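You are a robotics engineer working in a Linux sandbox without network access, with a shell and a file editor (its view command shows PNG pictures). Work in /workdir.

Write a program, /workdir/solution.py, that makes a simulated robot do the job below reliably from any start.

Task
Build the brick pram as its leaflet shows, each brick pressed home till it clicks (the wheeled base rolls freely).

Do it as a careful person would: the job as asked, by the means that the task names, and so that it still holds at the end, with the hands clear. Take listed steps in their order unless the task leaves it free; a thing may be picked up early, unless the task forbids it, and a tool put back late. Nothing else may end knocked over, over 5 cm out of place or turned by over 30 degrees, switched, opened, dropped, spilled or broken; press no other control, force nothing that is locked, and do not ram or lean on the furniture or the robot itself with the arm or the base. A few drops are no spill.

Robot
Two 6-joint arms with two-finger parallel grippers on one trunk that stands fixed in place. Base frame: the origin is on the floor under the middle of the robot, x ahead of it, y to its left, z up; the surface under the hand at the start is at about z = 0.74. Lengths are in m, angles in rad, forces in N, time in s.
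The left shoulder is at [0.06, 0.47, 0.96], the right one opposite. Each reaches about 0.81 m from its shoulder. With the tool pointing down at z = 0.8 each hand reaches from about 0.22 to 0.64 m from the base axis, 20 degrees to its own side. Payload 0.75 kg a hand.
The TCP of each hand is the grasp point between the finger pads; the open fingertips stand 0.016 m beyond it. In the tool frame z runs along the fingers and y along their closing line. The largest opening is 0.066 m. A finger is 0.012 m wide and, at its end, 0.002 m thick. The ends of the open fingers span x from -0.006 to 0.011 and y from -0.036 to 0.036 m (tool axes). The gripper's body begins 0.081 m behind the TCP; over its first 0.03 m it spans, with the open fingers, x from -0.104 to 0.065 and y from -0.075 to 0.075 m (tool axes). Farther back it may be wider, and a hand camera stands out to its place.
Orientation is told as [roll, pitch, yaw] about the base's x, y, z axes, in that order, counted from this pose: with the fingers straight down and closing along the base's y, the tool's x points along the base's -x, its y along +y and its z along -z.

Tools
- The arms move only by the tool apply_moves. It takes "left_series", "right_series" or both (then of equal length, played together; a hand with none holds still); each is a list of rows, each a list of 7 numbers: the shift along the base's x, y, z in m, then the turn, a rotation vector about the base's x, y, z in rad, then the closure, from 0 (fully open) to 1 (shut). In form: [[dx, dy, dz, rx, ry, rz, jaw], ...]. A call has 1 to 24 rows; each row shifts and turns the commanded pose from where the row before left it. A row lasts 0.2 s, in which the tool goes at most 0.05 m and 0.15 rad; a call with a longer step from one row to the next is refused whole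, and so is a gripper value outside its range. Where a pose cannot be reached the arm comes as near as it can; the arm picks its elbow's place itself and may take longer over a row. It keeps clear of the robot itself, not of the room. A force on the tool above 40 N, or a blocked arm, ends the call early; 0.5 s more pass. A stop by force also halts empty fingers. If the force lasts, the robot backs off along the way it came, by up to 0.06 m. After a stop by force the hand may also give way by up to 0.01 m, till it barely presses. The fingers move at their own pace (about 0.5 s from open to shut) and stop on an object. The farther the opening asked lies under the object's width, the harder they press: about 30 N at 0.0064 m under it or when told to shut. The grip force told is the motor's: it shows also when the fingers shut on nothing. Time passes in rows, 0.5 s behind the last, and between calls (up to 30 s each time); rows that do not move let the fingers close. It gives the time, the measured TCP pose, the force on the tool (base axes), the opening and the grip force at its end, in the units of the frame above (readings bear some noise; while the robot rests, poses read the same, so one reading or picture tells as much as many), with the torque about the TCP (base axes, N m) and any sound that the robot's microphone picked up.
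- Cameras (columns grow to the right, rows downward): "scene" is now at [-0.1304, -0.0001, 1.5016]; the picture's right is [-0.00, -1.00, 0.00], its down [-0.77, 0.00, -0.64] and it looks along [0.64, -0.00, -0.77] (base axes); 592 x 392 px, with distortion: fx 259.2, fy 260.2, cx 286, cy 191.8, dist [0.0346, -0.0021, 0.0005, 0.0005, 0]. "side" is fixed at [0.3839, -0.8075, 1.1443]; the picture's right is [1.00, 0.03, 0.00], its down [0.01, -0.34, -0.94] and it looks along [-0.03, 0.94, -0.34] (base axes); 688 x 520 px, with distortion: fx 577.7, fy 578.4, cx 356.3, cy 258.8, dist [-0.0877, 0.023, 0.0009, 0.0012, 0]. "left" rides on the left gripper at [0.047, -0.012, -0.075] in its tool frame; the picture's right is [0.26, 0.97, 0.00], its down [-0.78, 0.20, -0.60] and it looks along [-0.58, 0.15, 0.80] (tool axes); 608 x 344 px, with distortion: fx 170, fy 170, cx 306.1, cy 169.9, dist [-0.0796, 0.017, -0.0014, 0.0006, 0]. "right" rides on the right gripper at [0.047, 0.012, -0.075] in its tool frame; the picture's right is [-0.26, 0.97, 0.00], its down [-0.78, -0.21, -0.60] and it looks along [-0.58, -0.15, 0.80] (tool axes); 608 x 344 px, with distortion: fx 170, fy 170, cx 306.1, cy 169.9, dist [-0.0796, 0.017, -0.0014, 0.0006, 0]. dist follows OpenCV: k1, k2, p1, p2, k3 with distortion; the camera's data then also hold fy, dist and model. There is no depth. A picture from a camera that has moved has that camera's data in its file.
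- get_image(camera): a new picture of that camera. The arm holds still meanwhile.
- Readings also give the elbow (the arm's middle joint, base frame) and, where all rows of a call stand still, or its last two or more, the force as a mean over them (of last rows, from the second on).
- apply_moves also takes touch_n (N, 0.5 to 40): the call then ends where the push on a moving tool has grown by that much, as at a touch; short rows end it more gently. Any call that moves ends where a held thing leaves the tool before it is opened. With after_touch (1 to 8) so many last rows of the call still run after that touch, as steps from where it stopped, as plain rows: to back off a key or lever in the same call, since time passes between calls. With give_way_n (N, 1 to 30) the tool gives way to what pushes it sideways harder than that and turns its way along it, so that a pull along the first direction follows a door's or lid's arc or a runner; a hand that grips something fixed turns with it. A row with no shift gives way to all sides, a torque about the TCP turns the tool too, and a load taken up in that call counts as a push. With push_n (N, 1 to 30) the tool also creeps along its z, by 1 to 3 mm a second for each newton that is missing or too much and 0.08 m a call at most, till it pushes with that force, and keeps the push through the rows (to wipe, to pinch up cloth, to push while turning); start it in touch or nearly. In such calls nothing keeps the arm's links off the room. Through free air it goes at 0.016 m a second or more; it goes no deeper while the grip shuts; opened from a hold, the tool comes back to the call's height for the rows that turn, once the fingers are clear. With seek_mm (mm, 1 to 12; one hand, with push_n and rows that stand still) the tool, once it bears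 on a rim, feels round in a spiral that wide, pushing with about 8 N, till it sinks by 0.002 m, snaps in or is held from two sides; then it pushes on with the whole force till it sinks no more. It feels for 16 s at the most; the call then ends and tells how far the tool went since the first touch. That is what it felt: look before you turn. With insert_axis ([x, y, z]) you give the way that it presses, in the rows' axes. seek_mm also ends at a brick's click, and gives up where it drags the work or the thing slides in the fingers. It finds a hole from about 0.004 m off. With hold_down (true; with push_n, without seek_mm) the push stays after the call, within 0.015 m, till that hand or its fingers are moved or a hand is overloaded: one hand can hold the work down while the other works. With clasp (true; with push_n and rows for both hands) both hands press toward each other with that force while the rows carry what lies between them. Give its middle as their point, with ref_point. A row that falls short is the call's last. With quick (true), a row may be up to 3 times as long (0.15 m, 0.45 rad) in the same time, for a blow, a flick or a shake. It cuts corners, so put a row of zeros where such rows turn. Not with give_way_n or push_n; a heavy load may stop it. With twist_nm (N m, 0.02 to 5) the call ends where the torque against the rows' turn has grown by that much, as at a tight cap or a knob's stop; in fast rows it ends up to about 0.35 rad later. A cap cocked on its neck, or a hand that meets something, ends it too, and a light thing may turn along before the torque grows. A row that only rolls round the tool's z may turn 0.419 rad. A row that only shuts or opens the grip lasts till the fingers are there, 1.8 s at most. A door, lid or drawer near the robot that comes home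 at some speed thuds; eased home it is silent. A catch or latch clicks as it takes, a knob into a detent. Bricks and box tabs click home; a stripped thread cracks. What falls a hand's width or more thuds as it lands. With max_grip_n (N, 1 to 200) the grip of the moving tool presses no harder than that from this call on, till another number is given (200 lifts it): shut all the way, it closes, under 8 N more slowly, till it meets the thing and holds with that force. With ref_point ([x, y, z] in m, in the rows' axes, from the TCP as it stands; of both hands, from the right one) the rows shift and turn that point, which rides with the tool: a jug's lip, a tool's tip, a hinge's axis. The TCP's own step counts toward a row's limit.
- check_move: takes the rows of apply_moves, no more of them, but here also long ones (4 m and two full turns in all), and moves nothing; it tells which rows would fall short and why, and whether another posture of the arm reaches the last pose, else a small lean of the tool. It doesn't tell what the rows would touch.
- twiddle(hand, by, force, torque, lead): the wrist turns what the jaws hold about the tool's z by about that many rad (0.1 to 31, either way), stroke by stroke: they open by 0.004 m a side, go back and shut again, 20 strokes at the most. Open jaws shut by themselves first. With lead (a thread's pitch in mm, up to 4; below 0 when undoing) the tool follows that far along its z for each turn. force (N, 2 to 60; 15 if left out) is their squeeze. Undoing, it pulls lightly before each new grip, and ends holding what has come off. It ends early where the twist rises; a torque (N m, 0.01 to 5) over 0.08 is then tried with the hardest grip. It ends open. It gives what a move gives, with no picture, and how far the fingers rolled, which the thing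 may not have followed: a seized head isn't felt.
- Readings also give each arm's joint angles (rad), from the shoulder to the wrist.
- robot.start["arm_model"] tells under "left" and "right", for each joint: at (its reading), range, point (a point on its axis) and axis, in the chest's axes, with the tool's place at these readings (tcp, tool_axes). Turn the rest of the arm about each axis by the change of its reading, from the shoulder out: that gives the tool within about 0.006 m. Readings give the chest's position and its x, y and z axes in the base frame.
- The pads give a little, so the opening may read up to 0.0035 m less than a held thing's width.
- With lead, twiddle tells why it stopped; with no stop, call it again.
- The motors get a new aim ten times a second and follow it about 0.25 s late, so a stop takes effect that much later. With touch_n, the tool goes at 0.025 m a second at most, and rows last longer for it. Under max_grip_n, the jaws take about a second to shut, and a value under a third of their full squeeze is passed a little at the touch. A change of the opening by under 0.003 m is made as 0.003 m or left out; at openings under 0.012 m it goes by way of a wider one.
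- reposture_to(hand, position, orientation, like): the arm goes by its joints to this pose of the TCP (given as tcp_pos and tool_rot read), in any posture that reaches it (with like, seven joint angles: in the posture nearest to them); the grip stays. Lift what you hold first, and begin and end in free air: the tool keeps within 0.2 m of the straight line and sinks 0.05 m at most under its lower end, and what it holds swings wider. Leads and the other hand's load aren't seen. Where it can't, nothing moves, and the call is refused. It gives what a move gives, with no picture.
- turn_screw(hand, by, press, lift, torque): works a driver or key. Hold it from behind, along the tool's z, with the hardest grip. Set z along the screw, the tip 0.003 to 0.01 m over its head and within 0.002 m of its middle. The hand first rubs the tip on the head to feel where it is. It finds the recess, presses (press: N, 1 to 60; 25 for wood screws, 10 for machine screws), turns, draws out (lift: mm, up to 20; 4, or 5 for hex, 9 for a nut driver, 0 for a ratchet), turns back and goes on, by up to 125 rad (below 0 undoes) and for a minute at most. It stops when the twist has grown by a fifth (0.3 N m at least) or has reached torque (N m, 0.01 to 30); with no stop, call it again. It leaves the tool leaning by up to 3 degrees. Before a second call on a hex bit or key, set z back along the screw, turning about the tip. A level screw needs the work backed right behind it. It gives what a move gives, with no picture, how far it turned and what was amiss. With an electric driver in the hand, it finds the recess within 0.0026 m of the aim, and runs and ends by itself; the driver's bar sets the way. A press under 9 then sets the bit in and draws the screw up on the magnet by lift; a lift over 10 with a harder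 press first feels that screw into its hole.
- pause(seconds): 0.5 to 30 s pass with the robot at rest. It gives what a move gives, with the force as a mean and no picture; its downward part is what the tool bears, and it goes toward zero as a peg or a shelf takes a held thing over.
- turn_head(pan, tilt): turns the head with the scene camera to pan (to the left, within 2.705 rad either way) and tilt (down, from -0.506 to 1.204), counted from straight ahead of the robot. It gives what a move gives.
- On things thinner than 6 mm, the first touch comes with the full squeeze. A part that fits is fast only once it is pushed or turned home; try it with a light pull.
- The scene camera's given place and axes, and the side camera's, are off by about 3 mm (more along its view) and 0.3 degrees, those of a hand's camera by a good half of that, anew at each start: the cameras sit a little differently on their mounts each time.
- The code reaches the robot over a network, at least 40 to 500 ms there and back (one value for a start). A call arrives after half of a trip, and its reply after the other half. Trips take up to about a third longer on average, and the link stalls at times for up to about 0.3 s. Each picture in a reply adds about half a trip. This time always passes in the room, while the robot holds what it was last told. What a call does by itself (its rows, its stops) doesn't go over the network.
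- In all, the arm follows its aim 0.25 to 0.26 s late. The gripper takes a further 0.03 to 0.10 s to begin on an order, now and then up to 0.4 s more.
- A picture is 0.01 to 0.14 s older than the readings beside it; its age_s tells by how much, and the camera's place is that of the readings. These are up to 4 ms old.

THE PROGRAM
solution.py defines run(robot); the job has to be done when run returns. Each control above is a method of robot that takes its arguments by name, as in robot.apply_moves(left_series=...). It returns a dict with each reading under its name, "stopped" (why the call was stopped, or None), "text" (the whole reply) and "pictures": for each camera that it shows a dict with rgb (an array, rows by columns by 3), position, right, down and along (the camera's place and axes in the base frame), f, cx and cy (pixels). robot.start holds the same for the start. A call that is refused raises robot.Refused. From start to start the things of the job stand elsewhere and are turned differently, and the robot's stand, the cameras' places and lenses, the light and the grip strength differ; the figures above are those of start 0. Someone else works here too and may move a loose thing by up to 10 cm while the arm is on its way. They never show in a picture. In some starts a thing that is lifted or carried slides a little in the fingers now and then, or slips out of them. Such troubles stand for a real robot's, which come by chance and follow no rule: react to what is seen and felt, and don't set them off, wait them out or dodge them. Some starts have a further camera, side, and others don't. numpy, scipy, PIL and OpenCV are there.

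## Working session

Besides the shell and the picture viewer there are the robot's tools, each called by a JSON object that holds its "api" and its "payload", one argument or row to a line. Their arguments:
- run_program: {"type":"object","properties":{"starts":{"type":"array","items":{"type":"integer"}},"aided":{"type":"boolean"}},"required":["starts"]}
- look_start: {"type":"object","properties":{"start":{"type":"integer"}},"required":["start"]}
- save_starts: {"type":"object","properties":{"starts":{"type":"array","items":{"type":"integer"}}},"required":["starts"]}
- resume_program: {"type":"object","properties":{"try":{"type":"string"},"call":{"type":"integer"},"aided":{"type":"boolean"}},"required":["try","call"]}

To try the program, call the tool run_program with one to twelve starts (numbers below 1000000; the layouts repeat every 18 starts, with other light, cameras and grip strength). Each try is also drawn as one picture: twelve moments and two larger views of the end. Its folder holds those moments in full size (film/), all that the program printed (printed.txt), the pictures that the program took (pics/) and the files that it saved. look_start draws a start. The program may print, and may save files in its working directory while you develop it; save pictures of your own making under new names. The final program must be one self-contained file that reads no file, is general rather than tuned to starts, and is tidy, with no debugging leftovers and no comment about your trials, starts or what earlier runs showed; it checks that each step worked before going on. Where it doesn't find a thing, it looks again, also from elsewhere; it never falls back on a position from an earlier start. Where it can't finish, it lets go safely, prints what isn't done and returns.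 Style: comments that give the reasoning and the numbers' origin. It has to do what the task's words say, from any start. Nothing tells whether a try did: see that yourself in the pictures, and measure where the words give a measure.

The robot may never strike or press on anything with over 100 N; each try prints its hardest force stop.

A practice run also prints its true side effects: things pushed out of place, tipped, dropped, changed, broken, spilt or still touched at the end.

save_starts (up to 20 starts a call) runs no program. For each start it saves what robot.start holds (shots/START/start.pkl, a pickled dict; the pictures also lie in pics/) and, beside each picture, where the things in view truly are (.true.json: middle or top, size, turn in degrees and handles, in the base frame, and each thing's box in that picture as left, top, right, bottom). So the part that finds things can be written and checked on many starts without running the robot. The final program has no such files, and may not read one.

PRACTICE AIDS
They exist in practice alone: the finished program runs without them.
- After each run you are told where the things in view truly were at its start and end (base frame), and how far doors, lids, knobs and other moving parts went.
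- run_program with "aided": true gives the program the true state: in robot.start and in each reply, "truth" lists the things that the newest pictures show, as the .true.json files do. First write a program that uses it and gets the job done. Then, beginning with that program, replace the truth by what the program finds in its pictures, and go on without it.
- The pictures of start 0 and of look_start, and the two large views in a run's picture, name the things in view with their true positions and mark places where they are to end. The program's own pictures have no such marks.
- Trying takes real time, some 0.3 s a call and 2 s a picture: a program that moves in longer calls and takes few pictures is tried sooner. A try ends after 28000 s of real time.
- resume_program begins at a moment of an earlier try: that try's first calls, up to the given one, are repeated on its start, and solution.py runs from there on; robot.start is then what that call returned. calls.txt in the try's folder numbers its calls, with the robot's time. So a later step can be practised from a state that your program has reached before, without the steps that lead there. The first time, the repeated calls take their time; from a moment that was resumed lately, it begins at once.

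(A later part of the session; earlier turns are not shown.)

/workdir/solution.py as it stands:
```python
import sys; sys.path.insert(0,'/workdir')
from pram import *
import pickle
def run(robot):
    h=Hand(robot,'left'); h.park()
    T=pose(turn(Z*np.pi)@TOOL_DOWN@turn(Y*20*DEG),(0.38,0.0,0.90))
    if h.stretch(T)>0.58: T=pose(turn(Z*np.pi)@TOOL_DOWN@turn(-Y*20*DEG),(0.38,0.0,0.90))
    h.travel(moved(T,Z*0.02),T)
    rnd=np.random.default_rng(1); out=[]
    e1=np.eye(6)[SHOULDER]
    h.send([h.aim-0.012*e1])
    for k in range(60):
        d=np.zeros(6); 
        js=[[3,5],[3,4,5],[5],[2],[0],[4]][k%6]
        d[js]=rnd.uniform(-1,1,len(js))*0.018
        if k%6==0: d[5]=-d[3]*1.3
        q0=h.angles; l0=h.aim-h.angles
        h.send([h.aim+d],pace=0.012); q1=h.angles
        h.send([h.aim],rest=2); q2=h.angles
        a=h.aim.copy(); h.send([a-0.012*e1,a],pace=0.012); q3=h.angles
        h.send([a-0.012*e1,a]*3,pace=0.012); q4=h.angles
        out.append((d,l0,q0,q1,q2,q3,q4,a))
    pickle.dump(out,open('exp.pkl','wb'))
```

```bash
cd /workdir && cp tmp/wrap_normal.py solution.py && cat solution.py && wc -l src/*.py pram.py && cat src/a_head.py src/b_shapes.py
```

```text
import sys; sys.path.insert(0,'/workdir/tmp')
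import dev
def run(robot): dev.run(robot,stop_after=14,max_setbacks=3)
    87 src/a_head.py
   273 src/b_shapes.py
   276 src/c_vision.py
   165 src/d_survey.py
   239 src/e_arm.py
   112 src/f_hand.py
   270 src/g_plan.py
   463 src/h_skills.py
    76 src/i_main.py
  1961 pram.py
  3922 total
"""Builds the brick pram of the leaflet, brick by brick, in the leaflet's order.

For each brick the scene camera surveys the table, an arm and a grip are chosen that suit both
the brick and its place, and the hand camera guides the pick and the setting down.  The arms are
too soft to be trusted to a millimetre, so all fine work goes by the pose of the held brick
against the pram, both measured in one picture.  Then the brick is pressed till it clicks.

Units are m, rad and N.  Poses are 4 x 4 matrices, small changes of pose are 6-vectors (shift,
rotation vector).
"""
import itertools
from collections import namedtuple

import cv2
import numpy as np
from scipy.ndimage import gaussian_filter1d
from scipy.optimize import linear_sum_assignment
from scipy.spatial import ConvexHull, KDTree
from scipy.spatial.transform import Rotation

MM = 0.001
DEG = np.pi / 180
X, Y, Z = np.eye(3)


class Setback(Exception):
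    """A step did not work out; the robot tidies up, looks again and plans anew."""


# ---------------------------------------------------------------------------------------------
# Poses
# ---------------------------------------------------------------------------------------------

def turn(vector):
    return cv2.Rodrigues(np.asarray(vector, float))[0]


def rotvec(R):
    return Rotation.from_matrix(R).as_rotvec()


def pose(R=np.eye(3), p=(0, 0, 0)):
    T = np.eye(4)
    T[:3, :3], T[:3, 3] = R, p
    return T


def inverse(T):
    return pose(T[:3, :3].T, -T[:3, :3].T @ T[:3, 3])


def apply(T, points):
    return points @ T[:3, :3].T + T[:3, 3]


def nudged(T, change):
    """T after a change that is given in its own axes."""
    return T @ pose(turn(change[3:]), change[:3])


def offset(A, B):
    """The change that takes A to B, in A's axes."""
    D = inverse(A) @ B
    return np.r_[D[:3, 3], rotvec(D[:3, :3])]


def moved(T, shift=(0, 0, 0), yaw=0.0):
    """T shifted along the base's axes and turned about the vertical through its origin."""
    return pose(turn(Z * yaw) @ T[:3, :3], T[:3, 3] + shift)


def levelled(T):
    return pose(turn(np.cross(T[:3, 2], Z)) @ T[:3, :3], T[:3, 3])


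def spread(shift, angle):
    return np.array([shift] * 3 + [angle] * 3)


def unit(v):
    return v / np.linalg.norm(v)


def ramp(value, low, high):
    return np.clip((value - low) / (high - low), 0, 1)


# ---------------------------------------------------------------------------------------------
# The bricks and the leaflet.  All sizes were measured on the set, in close pictures.
# A brick's frame lies in the middle of its underside, x across it and y along it.  The pram's
# frame lies in the middle of the base's deck, x from the hood to the handle.
# ---------------------------------------------------------------------------------------------

PITCH, BRICK, PLATE = 16 * MM, 19.2 * MM, 6.4 * MM
SEAM = 0.26 * MM                        # a brick's side stands this far inside the stud grid
STUD_RADIUS, STUD_BORE, STUD_HEIGHT = 4.69 * MM, 2.56 * MM, 4.13 * MM
ROUND_RADIUS, SLOPE_LIP = 7.62 * MM, 6.2 * MM
DECK_HEIGHT, DECK_THICKNESS = 32 * MM, 9.96 * MM
WHEEL_AT = np.array([32.9, 33.9, -17.9]) * MM       # middle of a wheel's inner face
WHEEL_RADIUS, WHEEL_WIDTH = 13.7 * MM, 12.2 * MM

Kind = namedtuple("Kind", "name colour across along height form")
BASE = Kind("wheeled base", "dark", 6, 4, DECK_THICKNESS, "base")
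WHITE_2X4 = Kind("white 2x4", "white", 2, 4, BRICK, "box")
BLUE_2X4 = Kind("blue 2x4", "blue", 2, 4, BRICK, "box")
PINK_PLATE = Kind("pink 2x2 plate", "pink", 2, 2, PLATE, "box")
WHITE_2X2 = Kind("white 2x2", "white", 2, 2, BRICK, "box")
BLUE_1X4 = Kind("blue 1x4", "blue", 1, 4, BRICK, "box")
RED_2X4 = Kind("red 2x4", "red", 2, 4, BRICK, "box")
RED_SLOPE = Kind("red slope", "red", 2, 4, BRICK, "slope")
YELLOW_ROUND = Kind("yellow round", "yellow", 1, 1, BRICK, "round")
YELLOW_1X4 = Kind("yellow 1x4", "yellow", 1, 4, BRICK, "box")
BLACK_PLATE = Kind("black 1x4 plate", "dark", 1, 4, PLATE, "box")


class Slot:
    """A brick's place on the pram.

    row, column: of its middle, in studs from the hood's right corner; layer: bricks under it.
    closing: the pram's axis along which the fingers close, so that they miss the neighbours.
    berth: the side (x, y) to keep to on the way down, away from those neighbours.
    """

    def __init__(self, step, kind, row, column, layer, yaw, closing, berth=(0, 0)):
        self.step, self.kind, self.closing, self.berth = step, kind, closing, np.array(berth)
        self.studs = kind.across * kind.along
        self.pose = pose(turn(Z * yaw * DEG),
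                         ((row - 2.5) * PITCH, (column - 1.5) * PITCH, layer * BRICK))

    def __str__(self):
        return f"{self.kind.name} of step {self.step}"


# The leaflet; its step 1 is the bare base.  Within a step the order is such that no brick goes
# down between two others, and the slots of one line may be filled in either order.  The handle
# stands outside the axle: fingers that close along x keep the pram from tipping under it.
LEAFLET = [
    [Slot(2, WHITE_2X4, 2.5, 1.5, 0, 0, X)],
    [Slot(2, BLUE_2X4, 0.5, 1.5, 0, 0, Y, (-1, 0)), Slot(2, BLUE_2X4, 4.5, 1.5, 0, 0, Y, (1, 0))],
    [Slot(3, PINK_PLATE, 4.5, 1.5, 1, 0, Y)],
    [Slot(3, WHITE_2X2, 2.5, 1.5, 1, 0, Y, (-1, 0))],
    [Slot(4, BLUE_1X4, 3.5, 0, 1, 90, X, (0, -1)), Slot(4, BLUE_1X4, 3.5, 3, 1, 90, X, (0, 1))],
    [Slot(5, RED_2X4, 0.5, 1.5, 1, 0, Y, (-1, 0))],
    [Slot(6, RED_2X4, 0.5, 1.5, 2, 0, Y)],
    [Slot(7, RED_SLOPE, 0.5, 1.5, 3, 180, Y)],
    [Slot(8, YELLOW_ROUND, 5, 0, 2, 0, X), Slot(8, YELLOW_ROUND, 5, 3, 2, 0, X)],
    [Slot(9, YELLOW_1X4, 5, 1.5, 3, 0, X)],
    [Slot(10, BLACK_PLATE, 5, 1.5, 4, 0, X)],
]

LINE, STUD_RIM, STUD_HOLE, CURVE = range(4)         # sorts of edge


def half_size(kind):
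    if kind.form == "round":
        return np.array([ROUND_RADIUS, ROUND_RADIUS, kind.height / 2])
    return np.array([kind.across * PITCH / 2 - SEAM, kind.along * PITCH / 2 - SEAM,
                     kind.height / 2])


class Shape:
    """Bricks as prisms and cylinders: their edges, what they hide and the room they take."""

    def __init__(self, parts=()):
        self.lines = []         # (end, end)
        self.prisms = []        # the planes of each, pointing outward
        self.cylinders = []     # (foot, axis, radius, length, is a stud)
        self.patches = []       # (colour, corners) of each convex piece
        studs = [stud for kind, T in parts for stud in self._add(kind, T)]
        if studs:
            feet, axes = np.array(studs).transpose(1, 0, 2)
            bare = self.distance(feet + axes * STUD_HEIGHT / 2) > 0
            self.cylinders += [(foot, axis, STUD_RADIUS, STUD_HEIGHT, True)
                               for foot, axis in zip(feet[bare], axes[bare])]

    def _add(self, kind, T):
        """Adds a part's body and gives its studs."""
        a, b, _ = half_size(kind)
        h = kind.height
        if kind.form == "base":
            for side in itertools.product((-1, 1), (-1, 1), (1,)):
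                self._add_cylinder(kind.colour, apply(T, WHEEL_AT * side), T[:3, 1] * side[1],
                                   WHEEL_RADIUS, WHEEL_WIDTH)
            T = T @ pose(p=-Z * h)
        if kind.form == "round":
            self._add_cylinder(kind.colour, T[:3, 3], T[:3, 2], a, h)
        else:
            top = [(a, SLOPE_LIP), (0, h)] if kind.form == "slope" else [(a, h)]
            profile = [(-a, 0), (a, 0), *top, (-a, h)]
            near, far = (apply(T, np.array([(x, y, z) for x, z in profile])) for y in (-b, b))
            for i in range(len(profile)):
                self.lines += [(near[i - 1], near[i]), (far[i - 1], far[i]), (near[i], far[i])]
            corners = np.vstack([near, far])
            self.prisms.append(np.unique(ConvexHull(corners).equations.round(7), axis=0))
            self.patches.append((kind.colour, corners))
        rows = np.arange(1 if kind.form == "slope" else kind.across) - (kind.across - 1) / 2
        columns = np.arange(kind.along) - (kind.along - 1) / 2
        return [(apply(T, np.array([i * PITCH, j * PITCH, h])), T[:3, 2])
                for i in rows for j in columns]

    def _add_cylinder(self, colour, foot, axis, radius, length):
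        self.cylinders.append((foot, axis, radius, length, False))
        u = unit(np.cross(axis, X + 2 * Y + 3 * Z))
        angles = np.arange(12)[:, None] * 30 * DEG
        rim = foot + radius * (np.cos(angles) * u + np.sin(angles) * np.cross(axis, u))
        self.patches.append((colour, np.vstack([rim, rim + axis * length])))

    def _cylinder_arrays(self):
        return [np.array([c[i] for c in self.cylinders]) for i in range(4)]

    def corners(self):
        return np.vstack([corners for _, corners in self.patches])

    def distance(self, points):
        """How far each point is outside the shape at least; below 0 inside."""
        gaps = [(points @ planes[:, :3].T + planes[:, 3]).max(1) for planes in self.prisms]
        if self.cylinders:
            foot, axis, radius, length = self._cylinder_arrays()
            arm = points[:, None] - foot
            along = (arm * axis).sum(2)
            across = np.sqrt(np.maximum((arm * arm).sum(2) - along ** 2, 0))
            gaps.append(np.maximum(across - radius, np.maximum(-along, along - length)).min(1))
        return np.min(gaps, axis=0)

    def hides(self, eye, points, margin=0.0):
        """Which points the shape covers, grown by margin.  It counts as a hair smaller, to spare
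        its own edges."""
        hair, start = 0.05 * MM - margin, 0.3 * MM
        ray = eye - points
        ray /= np.linalg.norm(ray, axis=1)[:, None]
        hidden = np.zeros(len(points), bool)
        for planes in self.prisms:
            slope = ray @ planes[:, :3].T + 1e-9
            t = -(points @ planes[:, :3].T + planes[:, 3] + hair) / slope
            enter = np.maximum(np.where(slope < 0, t, -1).max(1), start)
            hidden |= np.where(slope > 0, t, 1).min(1) > enter
        if self.cylinders:
            foot, axis, radius, length = self._cylinder_arrays()
            arm = points[:, None] - foot
            along, slope = (arm * axis).sum(2), ray @ axis.T + 1e-9
            a = 1 - slope ** 2 + 1e-8
            b = np.einsum("nkj,nj->nk", arm, ray) - along * slope
            c = (arm * arm).sum(2) - along ** 2 - (radius - hair - 0.05 * MM) ** 2
            root = np.sqrt(np.maximum(b * b - a * c, 0))
            ends = np.sort([(hair - along) / slope, (length - hair - along) / slope], axis=0)
            enter = np.maximum(np.maximum((-b - root) / a, ends[0]), start)
            hidden |= (np.minimum((-b + root) / a, ends[1]) > enter).any(1)
        return hidden

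    def edges(self, eye, spacing):
        """Points on the edges seen from eye: place, tangent, number of their stretch, sort."""
        pieces = []

        def add(points, tangents, sort, per_stretch):
            n = len(points)
            first = pieces[-1][2][-1] + 1 if pieces else 0
            stretch = first + np.arange(n) * max(1, round(n / per_stretch)) // n
            pieces.append((points, np.broadcast_to(tangents, (n, 3)), stretch, np.full(n, sort)))

        def add_line(a, b, sort):
            n = max(1, int(np.linalg.norm(b - a) / spacing) - 1)
            add(a + (b - a) * np.arange(1, n + 1)[:, None] / (n + 1), unit(b - a), sort, 6)

        def add_ring(middle, u, v, radius, sort, per_stretch):
            n = max(10, int(2 * np.pi * radius / spacing))
            angles = (np.arange(n)[:, None] + 0.5) * 2 * np.pi / n
            cos, sin = np.cos(angles), np.sin(angles)
            add(middle + radius * (cos * u + sin * v), cos * v - sin * u, sort, per_stretch)

        for a, b in self.lines:
            add_line(a, b, LINE)
        for foot, axis, radius, length, is_stud in self.cylinders:
            sideways = eye - foot - axis * (axis @ (eye - foot))
            u, ratio = unit(sideways), radius / np.linalg.norm(sideways)
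            v, top = np.cross(axis, u), foot + axis * length
            if is_stud:
                add_ring(top, u, v, radius, STUD_RIM, 99)
                add_ring(top, u, v, STUD_BORE, STUD_HOLE, 99)
                continue
            add_ring(foot, u, v, radius, CURVE, 4)
            add_ring(top, u, v, radius, CURVE, 4)
            for side in (-1, 1) if ratio < 1 else ():
                flank = radius * (u * ratio + side * v * np.sqrt(1 - ratio ** 2))
                add_line(foot + flank, top + flank, CURVE)
        points, tangents, stretches, sorts = map(np.concatenate, zip(*pieces))
        seen = ~self.hides(eye, points)
        return points[seen], tangents[seen], stretches[seen], sorts[seen]


SHAPES = {slot.kind: Shape([(slot.kind, np.eye(4))]) for line in LEAFLET for slot in line}


def pram_shape(slots):
    return Shape([(BASE, np.eye(4))] + [(slot.kind, slot.pose) for slot in slots])


def symmetries(kind):
    """The turns about its z after which a brick looks the same (a round one: some of them)."""
    count = {"slope": 1, "round": 12}.get(kind.form, 4 if kind.across == kind.along else 2)
    return [pose(turn(Z * 2 * np.pi * i / count)) for i in range(count)]


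def rests(kind):
    """The ways a brick can lie, the upright one first, with its middle over the origin."""
    turns = [0 * X, -90 * Y, 180 * X]
    if kind.form != "round" and kind.along > kind.across:
        turns += [90 * X, -90 * X] if kind.form == "slope" else [90 * X]
    poses = []
    for vector in turns:
        R = turn(vector * DEG)
        on_studs = STUD_HEIGHT if R[2, 2] < -0.5 else 0
        height = np.abs(R[2]) @ half_size(kind) + on_studs
        poses.append(pose(R, Z * height - R[:, 2] * kind.height / 2))
    return poses


# ---------------------------------------------------------------------------------------------
# The gripper, in the tool's frame.  The task gives the body's size; the fingers were measured
# in the hand cameras' pictures at several openings.
# ---------------------------------------------------------------------------------------------

FULL_OPENING = 66 * MM
TIP = np.array([3.5, 0, 15.7]) * MM     # midway between the fingertips
TIP_HALF_WIDTH, TIP_THICKNESS = 4.8 * MM, 2.2 * MM
TOOL_DOWN = np.diag([-1.0, 1.0, -1.0])  # the tool's axes at roll = pitch = yaw = 0


def finger_section(opening, side, height):
    """The corners of a finger, which is a wedge, at a height over its tip: the camera's side
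    inside and outside, then the far side inside and outside."""
    inner, outer = opening / 2 + 0.1 * height, opening / 2 + TIP_THICKNESS + 0.42 * height
    near, far = TIP[0] + TIP_HALF_WIDTH + 0.2 * height, TIP[0] - TIP_HALF_WIDTH - 0.36 * height
    return np.array([(x, side * y, TIP[2] - height) for x in (near, far) for y in (inner, outer)])


def finger_knuckle(opening, side):
    """The corners of the bulge at the finger's root, next to the camera."""
    return np.array([(x * MM, side * (opening / 2 + y * MM), z * MM) for y in (3.5, 27)
                     for x, z in ((19, -40), (28, -44), (33, -52), (33, -64), (-28, -58))])


def finger_outline(opening):
    """The three edges of each fingertip that stand out against the table."""
    shape = Shape()
    for side in (-1, 1):
        tip, up = finger_section(opening, side, 0), finger_section(opening, side, 27 * MM)
        shape.lines += [(tip[0], tip[2]), (tip[1], up[1]), (tip[2], up[2])]
    return shape


def gripper_points(opening):
    points = []
    for side, height in itertools.product((-1, 1), (0, 3, 6, 10, 15, 21, 28, 36, 46, 58, 72)):
        corners = finger_section(opening, side, height * MM)
        points += [corners[:2] + t * (corners[2:] - corners[:2]) for t in (0, 0.25, 0.5, 0.75, 1)]
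    for xs, z in (((-45, -20, 0, 20, 45, 65), -81), ((-104, -85, -65), -109)):
        points.append(np.array([(x, y, z) for x in xs for y in range(-75, 76, 25)]) * MM)
    return np.vstack(points)
```

```bash
cd /workdir && cat src/c_vision.py
```

```text
# ---------------------------------------------------------------------------------------------
# Pictures: colours give a thing's place to some millimetres, edges to a tenth of one.
# ---------------------------------------------------------------------------------------------

def sample(image, pixels):
    flat = pixels.reshape(-1, pixels.shape[-2], 2).astype(np.float32)
    values = cv2.remap(image, flat[..., 0], flat[..., 1], cv2.INTER_LINEAR,
                       borderMode=cv2.BORDER_REPLICATE)
    return values.reshape(*pixels.shape[:-1], -1)


def fill_hull(canvas, pixels, value):
    hull = cv2.convexHull(np.rint(np.clip(pixels, -2000, 2000) * 16).astype(np.int32))
    cv2.fillConvexPoly(canvas, hull, value, shift=4)


def grown(mask, pixels):
    disc = cv2.getStructuringElement(cv2.MORPH_ELLIPSE, (2 * pixels + 1, 2 * pixels + 1))
    return cv2.dilate(mask, disc)


class View:
    """A picture with its camera.  blind is 1 on the pixels that are to be left out; screens are
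    the things (shape, pose, margin) that may stand before what is looked for."""

    def __init__(self, picture):
        self.image = np.asarray(picture["rgb"], np.float32)
        self.size = np.array(self.image.shape[1::-1])
        u, _, v = np.linalg.svd(np.array([picture[k] for k in ("right", "down", "along")]).T)
        self.pose = pose(u @ v, picture["position"])
        self.focal = np.array([picture["f"], picture.get("fy", picture["f"])])
        self.centre = np.array([picture["cx"], picture["cy"]])
        self.distortion = np.array(picture.get("dist", [0] * 5), float)
        self.blind = np.zeros(self.image.shape[:2], np.float32)
        self.smooth = cv2.GaussianBlur(self.image, (0, 0), 0.6)
        self.gradient = [cv2.Sobel(self.smooth, cv2.CV_32F, i, 1 - i) / 8 for i in (1, 0)]
        self.colours, self.screens = {}, []

    def project(self, T, points):
        """The pixels of points that are given in the frame T."""
        seen = apply(inverse(self.pose) @ T, points)
        x, y = np.moveaxis(seen[..., :2] / np.maximum(seen[..., 2:], MM), -1, 0)
        k1, k2, p1, p2, k3 = self.distortion
        r = np.minimum(x * x + y * y, 6.0)      # the lens model holds only inside the picture
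        gain = 1 + r * (k1 + r * (k2 + r * k3))
        return np.stack([x * gain + 2 * p1 * x * y + p2 * (r + 2 * x * x),
                         y * gain + 2 * p2 * x * y + p1 * (r + 2 * y * y)], -1) \
            * self.focal + self.centre

    def on_level(self, pixel, z):
        """The point at the height z that a pixel shows."""
        matrix = pose(np.diag([*self.focal, 1]))[:3, :3]
        matrix[:2, 2] = self.centre
        ray = cv2.undistortPoints(np.array([[pixel]], float), matrix, self.distortion)[0, 0]
        ray = self.pose[:3, :3] @ np.r_[ray, 1]
        return self.pose[:3, 3] + ray * (z - self.pose[2, 3]) / min(ray[2], -0.05)

    def silhouette(self, shape, T):
        mask = np.zeros_like(self.blind)
        for _, corners in shape.patches:
            fill_hull(mask, self.project(T, corners), 1)
        return mask

    def board_colour(self):
        """The colour of the birch board, or None if too little of it is in view."""
        red, green, blue = np.moveaxis(self.smooth + 1, 2, 0)
        birch = ((red > 1.06 * green) & (red < 1.42 * green) & (blue > 0.56 * green)
                 & (blue < 0.86 * green) & (green > 80) & (self.blind == 0))
        if birch.sum() < 1500:
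            return None
        pixels = self.smooth[birch]
        unclipped = pixels[pixels[:, 0] <= max(245, np.percentile(pixels[:, 0], 10))]
        return np.median(unclipped / unclipped[:, 1:2], axis=0) * np.median(pixels[:, 1])

    def sort_colours(self, board):
        """Tells for each pixel, from 0 to 1, how much it is of each colour.  Ratios to the
        board's colour cancel light and colour cast.  On that scale grey lies at red -0.16, blue
        0.27, and each limit lies where a blurred border is half brick and half board."""
        logs = np.log((self.smooth + 10) / (board + 10)).astype(np.float32)
        red, blue, light = logs[..., 0] - logs[..., 1], logs[..., 2] - logs[..., 1], logs.mean(2)
        from_grey, green = np.hypot(red + 0.16, blue - 0.27), -red - blue
        self.colours = {
            "blue": ramp(blue, 0.33, 0.5) * ramp(red, 0.05, -0.08),
            "red": ramp(red, 0.17, 0.43) * ramp(blue, 0.45, 0.35) * ramp(blue, -0.3, -0.15),
            "pink": ramp(red, 0.04, 0.14) * ramp(red, 0.6, 0.45) * ramp(blue, 0.16, 0.3)
            * ramp(light, -0.6, -0.35),
            "yellow": ramp(blue, -0.15, -0.35) * ramp(red, 0.5, 0.35),
            "white": ramp(from_grey, 0.19, 0.11) * ramp(green, 0, -0.06) * ramp(light, -0.5, -0.25),
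            "dark": ramp(-light - from_grey, 0.1, 0.35) * ramp(from_grey, 0.55, 0.42)
            * ramp(green, 0.12, 0.06),
            "board": ramp(np.hypot(red, blue), 0.2, 0.14) * ramp(light, -0.6, -0.4),
            "table": ramp(green, 0.04, 0.08) * ramp(red, -0.12, -0.18) * ramp(light, -0.8, -0.6),
        }


Sighting = namedtuple("Sighting", "pose score fill")


def spot(view, shape, T, yaws, radius):
    """Slides and turns the shape's coloured silhouette over the picture, up to radius from T
    and at T's height.  score: the pixels that fit less those that don't, and less the same colour
    all round it, so that a wide area of that colour scores 0; fill: the score per pixel."""
    middle = apply(T, shape.corners().mean(0))
    pixel = view.project(np.eye(4), middle)
    scale = view.focal[0] / np.linalg.norm(middle - view.pose[:3, 3])
    slide, margin = int(np.ceil(radius * scale)), int(np.ceil(4 * MM * scale))
    half = int(min(np.abs(view.project(T, shape.corners()) - pixel).max() * 1.4, 200)) + margin + 3
    size, corner = 2 * half + 1, np.rint(pixel).astype(int) - half
    window = np.float32([[1, 0, slide - corner[0]], [0, 1, slide - corner[1]]])
    names = list(dict.fromkeys(colour for colour, _ in shape.patches))
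    *layers, seen = [cv2.warpAffine(layer * (1 - view.blind), window, (size + 2 * slide,) * 2)
                     for layer in [view.colours[name] for name in names] + [1]]
    best = None
    for yaw in yaws:
        turned = pose(p=middle) @ pose(turn(Z * yaw)) @ pose(p=-middle) @ T
        eye = apply(inverse(turned), view.pose[:3, 3])
        canvas = np.zeros((3 * size, 3 * size), np.uint8)       # drawn finer, for soft borders
        for colour, corners in sorted(shape.patches,
                                      key=lambda patch: -np.linalg.norm(patch[1].mean(0) - eye)):
            fill_hull(canvas, 3 * (view.project(turned, corners) - corner) + 1,
                      1 + names.index(colour))
        masks = [cv2.resize(np.float32(canvas == 1 + i), (size, size),
                            interpolation=cv2.INTER_AREA) for i in range(len(names))]
        whole = sum(masks)
        ring = grown(whole, margin + 1) - grown(whole, 1)
        masks[0] = masks[0] - 0.5 * ring * masks[0].sum() / max(ring.sum(), 1)
        scores = sum(cv2.matchTemplate(layer, kernel, cv2.TM_CCORR) for layer, kernel
                     in zip(layers + [seen], [2 * mask for mask in masks] + [-whole]))
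        _, score, _, (u, v) = cv2.minMaxLoc(scores)
        if best is None or score > best.score:
            area = max((seen[v:v + size, u:u + size] * whole).sum(), 0.2 * whole.sum(), 1)
            shift = view.on_level(pixel + (u - slide, v - slide), middle[2]) \
                - view.on_level(pixel, middle[2])
            best = Sighting(moved(turned, shift), score, score / area)
    return best


class Outline:
    """The visible edges of a shape at the pose T, two pixels apart, and how they move with T."""

    def __init__(self, view, shape, T):
        eye = apply(inverse(T), view.pose[:3, 3])
        points, tangents, stretches, sorts = shape.edges(
            eye, 2 * np.linalg.norm(eye) / view.focal[0])
        pixels = view.project(T, points)
        free = ((pixels > 3) & (pixels < view.size - 4)).all(1) \
            & (sample(view.blind, pixels)[:, 0] < 0.1)
        for screen, at, margin in view.screens:
            free &= ~screen.hides(apply(inverse(at), view.pose[:3, 3]),
                                  apply(inverse(at) @ T, points), margin)
        along = view.project(T, points + 0.1 * MM * tangents) - pixels
        along /= np.linalg.norm(along, axis=1)[:, None] + 1e-12
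        # The two edges of a face that is seen nearly edge-on would both cling to one step in the
        # picture and hold the pose there, so both are left out.
        lines = np.flatnonzero(sorts == LINE)
        i, j = lines[KDTree(pixels[lines]).query_pairs(2.8, output_type="ndarray")].T
        crowded = (np.abs((along[i] * along[j]).sum(1)) > 0.9) \
            & (np.linalg.norm(np.cross(points[i] - points[j], tangents[i]), axis=1) > 2 * MM)
        free[i[crowded]] = free[j[crowded]] = False
        if free.sum() < 20:
            raise Setback("too little of it is in view")
        points, self.pixels, self.sorts = points[free], pixels[free], sorts[free]
        self.stretches = np.unique(stretches[free], return_inverse=True)[1]
        self.tangents = along[free]
        self.normals = self.tangents[:, ::-1] * (-1, 1)
        self.motion = np.stack([view.project(nudged(T, 1e-5 * change), points) - self.pixels
                                for change in np.eye(6)], 2) / 1e-5
        self.motion_across = np.einsum("ni,nik->nk", self.normals, self.motion)
        members = np.float32(self.stretches == np.arange(self.stretches.max() + 1)[:, None])
        self.counts = members.sum(1)
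        self.mean = members / self.counts[:, None]      # averages over each stretch
        self.stretch_sorts = np.rint(self.mean @ self.sorts)

    def contrast(self, view, chosen, shifts):
        """The step in colour across the chosen stretches, at each of the shifts of their
        points.  The mean over a stretch keeps faint edges and loses the grain."""
        points = chosen[self.stretches]
        at = self.pixels[points, None] + (shifts if shifts.ndim == 2 else shifts[points])
        steps = sum(sample(view.gradient[i], at) * self.normals[points, i, None, None]
                    for i in (0, 1))
        means = self.mean[chosen][:, points] @ steps.reshape(len(steps), -1)
        return np.linalg.norm(means.reshape(len(means), -1, 3), axis=2)


def search(view, shape, T, guess, sigma, reach=14):
    """The pose, up to reach pixels from T, at which the edges have most contrast.  Random poses
    are scored on tables of contrast that are blurred less and less, and the best are varied."""
    outline = Outline(view, shape, T)
    sides = np.isin(outline.stretch_sorts, (LINE, CURVE))
    holes = outline.stretch_sorts == STUD_HOLE
    if not sides.any():
        raise Setback("none of its sides is in view")
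    steps = np.arange(-reach, reach + 0.1, 0.5)
    contrast = outline.contrast(view, sides, steps[:, None] * outline.normals[:, None])
    contrast = np.maximum(0, contrast - 0.8 * gaussian_filter1d(contrast, 4, mode="nearest"))
    side_table = contrast / (contrast + 2.5) * outline.counts[sides, None]
    side_motion = outline.mean[sides] @ outline.motion_across
    if holes.any():
        grid = np.stack(np.meshgrid(steps[::2], steps[::2]), -1)
        contrast = outline.contrast(view, holes, grid.reshape(-1, 2))
        hole_table = (contrast / (contrast + 10) * outline.counts[holes, None]).reshape(
            -1, *grid.shape[:2])
        hole_motion = np.einsum("gn,nik->gik", outline.mean[holes], outline.motion)
    expected = offset(T, guess)
    stiffness = (side_motion.T * outline.counts[sides]) @ side_motion / outline.counts[sides].sum()
    random = np.random.default_rng(0)
    changes = expected + random.normal(size=(6000, 6)) * sigma
    for blur, keep in ((2, 150), (1.6, 100), (1.3, 60), (1, 40), (0.8, 20), (0.6, 10), (0.4, 3)):
        table = gaussian_filter1d(side_table, 2 * blur)
        i = np.clip(np.rint((changes @ side_motion.T + reach) * 2), 0, 4 * reach).astype(int)
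        scores = table[np.arange(len(table)), i].sum(1)
        scores -= (((changes - expected) / sigma) ** 2).sum(1)
        if holes.any():
            table = gaussian_filter1d(gaussian_filter1d(hole_table, blur, 1), blur, 2)
            i = np.rint(np.einsum("dk,gik->dgi", changes, hole_motion) + reach)
            i = np.clip(i, 0, 2 * reach).astype(int)
            scores += table[np.arange(len(table)), i[..., 1], i[..., 0]].sum(1)
        best = changes[np.argsort(-scores)[:keep]]
        scatter = np.linalg.cholesky(np.linalg.inv(stiffness / (0.45 * blur) ** 2
                                                   + np.diag(4 / sigma ** 2)))
        changes = np.vstack([best, best[random.integers(keep, size=2000)]
                             + random.normal(size=(2000, 6)) @ scatter.T])
    return nudged(T, best[0])


def refine(view, shape, T, guess, sigma):
    """Pulls the edges onto the nearest steps in colour, to a fraction of a pixel.  Bright areas
    spread a little into dark ones; that bleed is fitted too, or it would falsify the distance."""
    prior, bleed = np.diag(1 / np.r_[sigma, 1] ** 2), 0.0
    for reach in (2.5, 1.5, 1.5):
        outline = Outline(view, shape, T)
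        steps = np.arange(-reach - 1.5, reach + 1.6, 0.5)
        across = outline.pixels[:, None] + steps[:, None] * outline.normals[:, None]
        profile = sum(sample(view.image, across + i * outline.tangents[:, None])
                      for i in (-1, 0, 1)) / 3
        rise = (profile[:, 3:] + profile[:, 2:-1] - profile[:, 1:-2] - profile[:, :-3]) / 2
        slope, sign = np.linalg.norm(rise, axis=2), np.tanh(rise[:, 1:-1].sum(2) / 20)
        before, here, after = slope[:, :-2], slope[:, 1:-1], slope[:, 2:]
        peaks = (steps[1:-4] + steps[4:-1]) / 2 \
            + 0.25 * (before - after) / np.minimum(before - 2 * here + after, -1e-6)
        strength = ((here >= before) & (here > after)) * here ** 2 / (here ** 2 + 12 ** 2)
        trust = np.array([0.4, 1, 1, 0.3])[outline.sorts]
        change = np.zeros(6)
        for width in reach * np.array([0.6, 0.45, 0.33, 0.33]):
            miss = (peaks - bleed * sign - (outline.motion_across @ change)[:, None]) / width
            weights = strength * np.exp(-0.5 * np.minimum(miss ** 2, 50))
            total = weights.sum(1) + 1e-9
            motion = np.c_[outline.motion_across, (weights * sign).sum(1) / total]
            weighted = motion.T * np.minimum(total, 1) * trust / max(1, 2 * width) ** 2
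            *change, bleed = np.linalg.solve(
                weighted @ motion + prior,
                weighted @ ((weights * peaks).sum(1) / total) + prior @ np.r_[offset(T, guess), 0])
        T = nudged(T, change)
    return T


def support(view, shape, T):
    """For each point on the shape's sides and stud holes, from 0 to 1, whether the picture has
    an edge there.  On a true edge the contrast is about three times that beside it."""
    outline = Outline(view, shape, T)
    steps = np.arange(-3, 3.1, 0.5)
    contrast = outline.contrast(view, outline.counts > 0, steps[:, None] * outline.normals[:, None])
    on = contrast[:, np.abs(steps) < 0.6].max(1)
    beside = contrast[:, np.abs(steps) > 1.4].mean(1)
    clear = np.array([2.1, 2.1, 2.6, 1.7])[outline.stretch_sorts.astype(int)]
    found = ramp(on / (beside + 1) / clear, 0.55, 1)
    return found[outline.stretches[outline.sorts != STUD_RIM]]


def locate(view, shape, guess, sigma):
    T = search(view, shape, guess, guess, sigma)
    if sigma[0] > 2.5 * MM:     # after a long step the edges' motion has to be reckoned anew
        T = search(view, shape, T, guess, sigma)
    return refine(view, shape, T, guess, sigma)
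```

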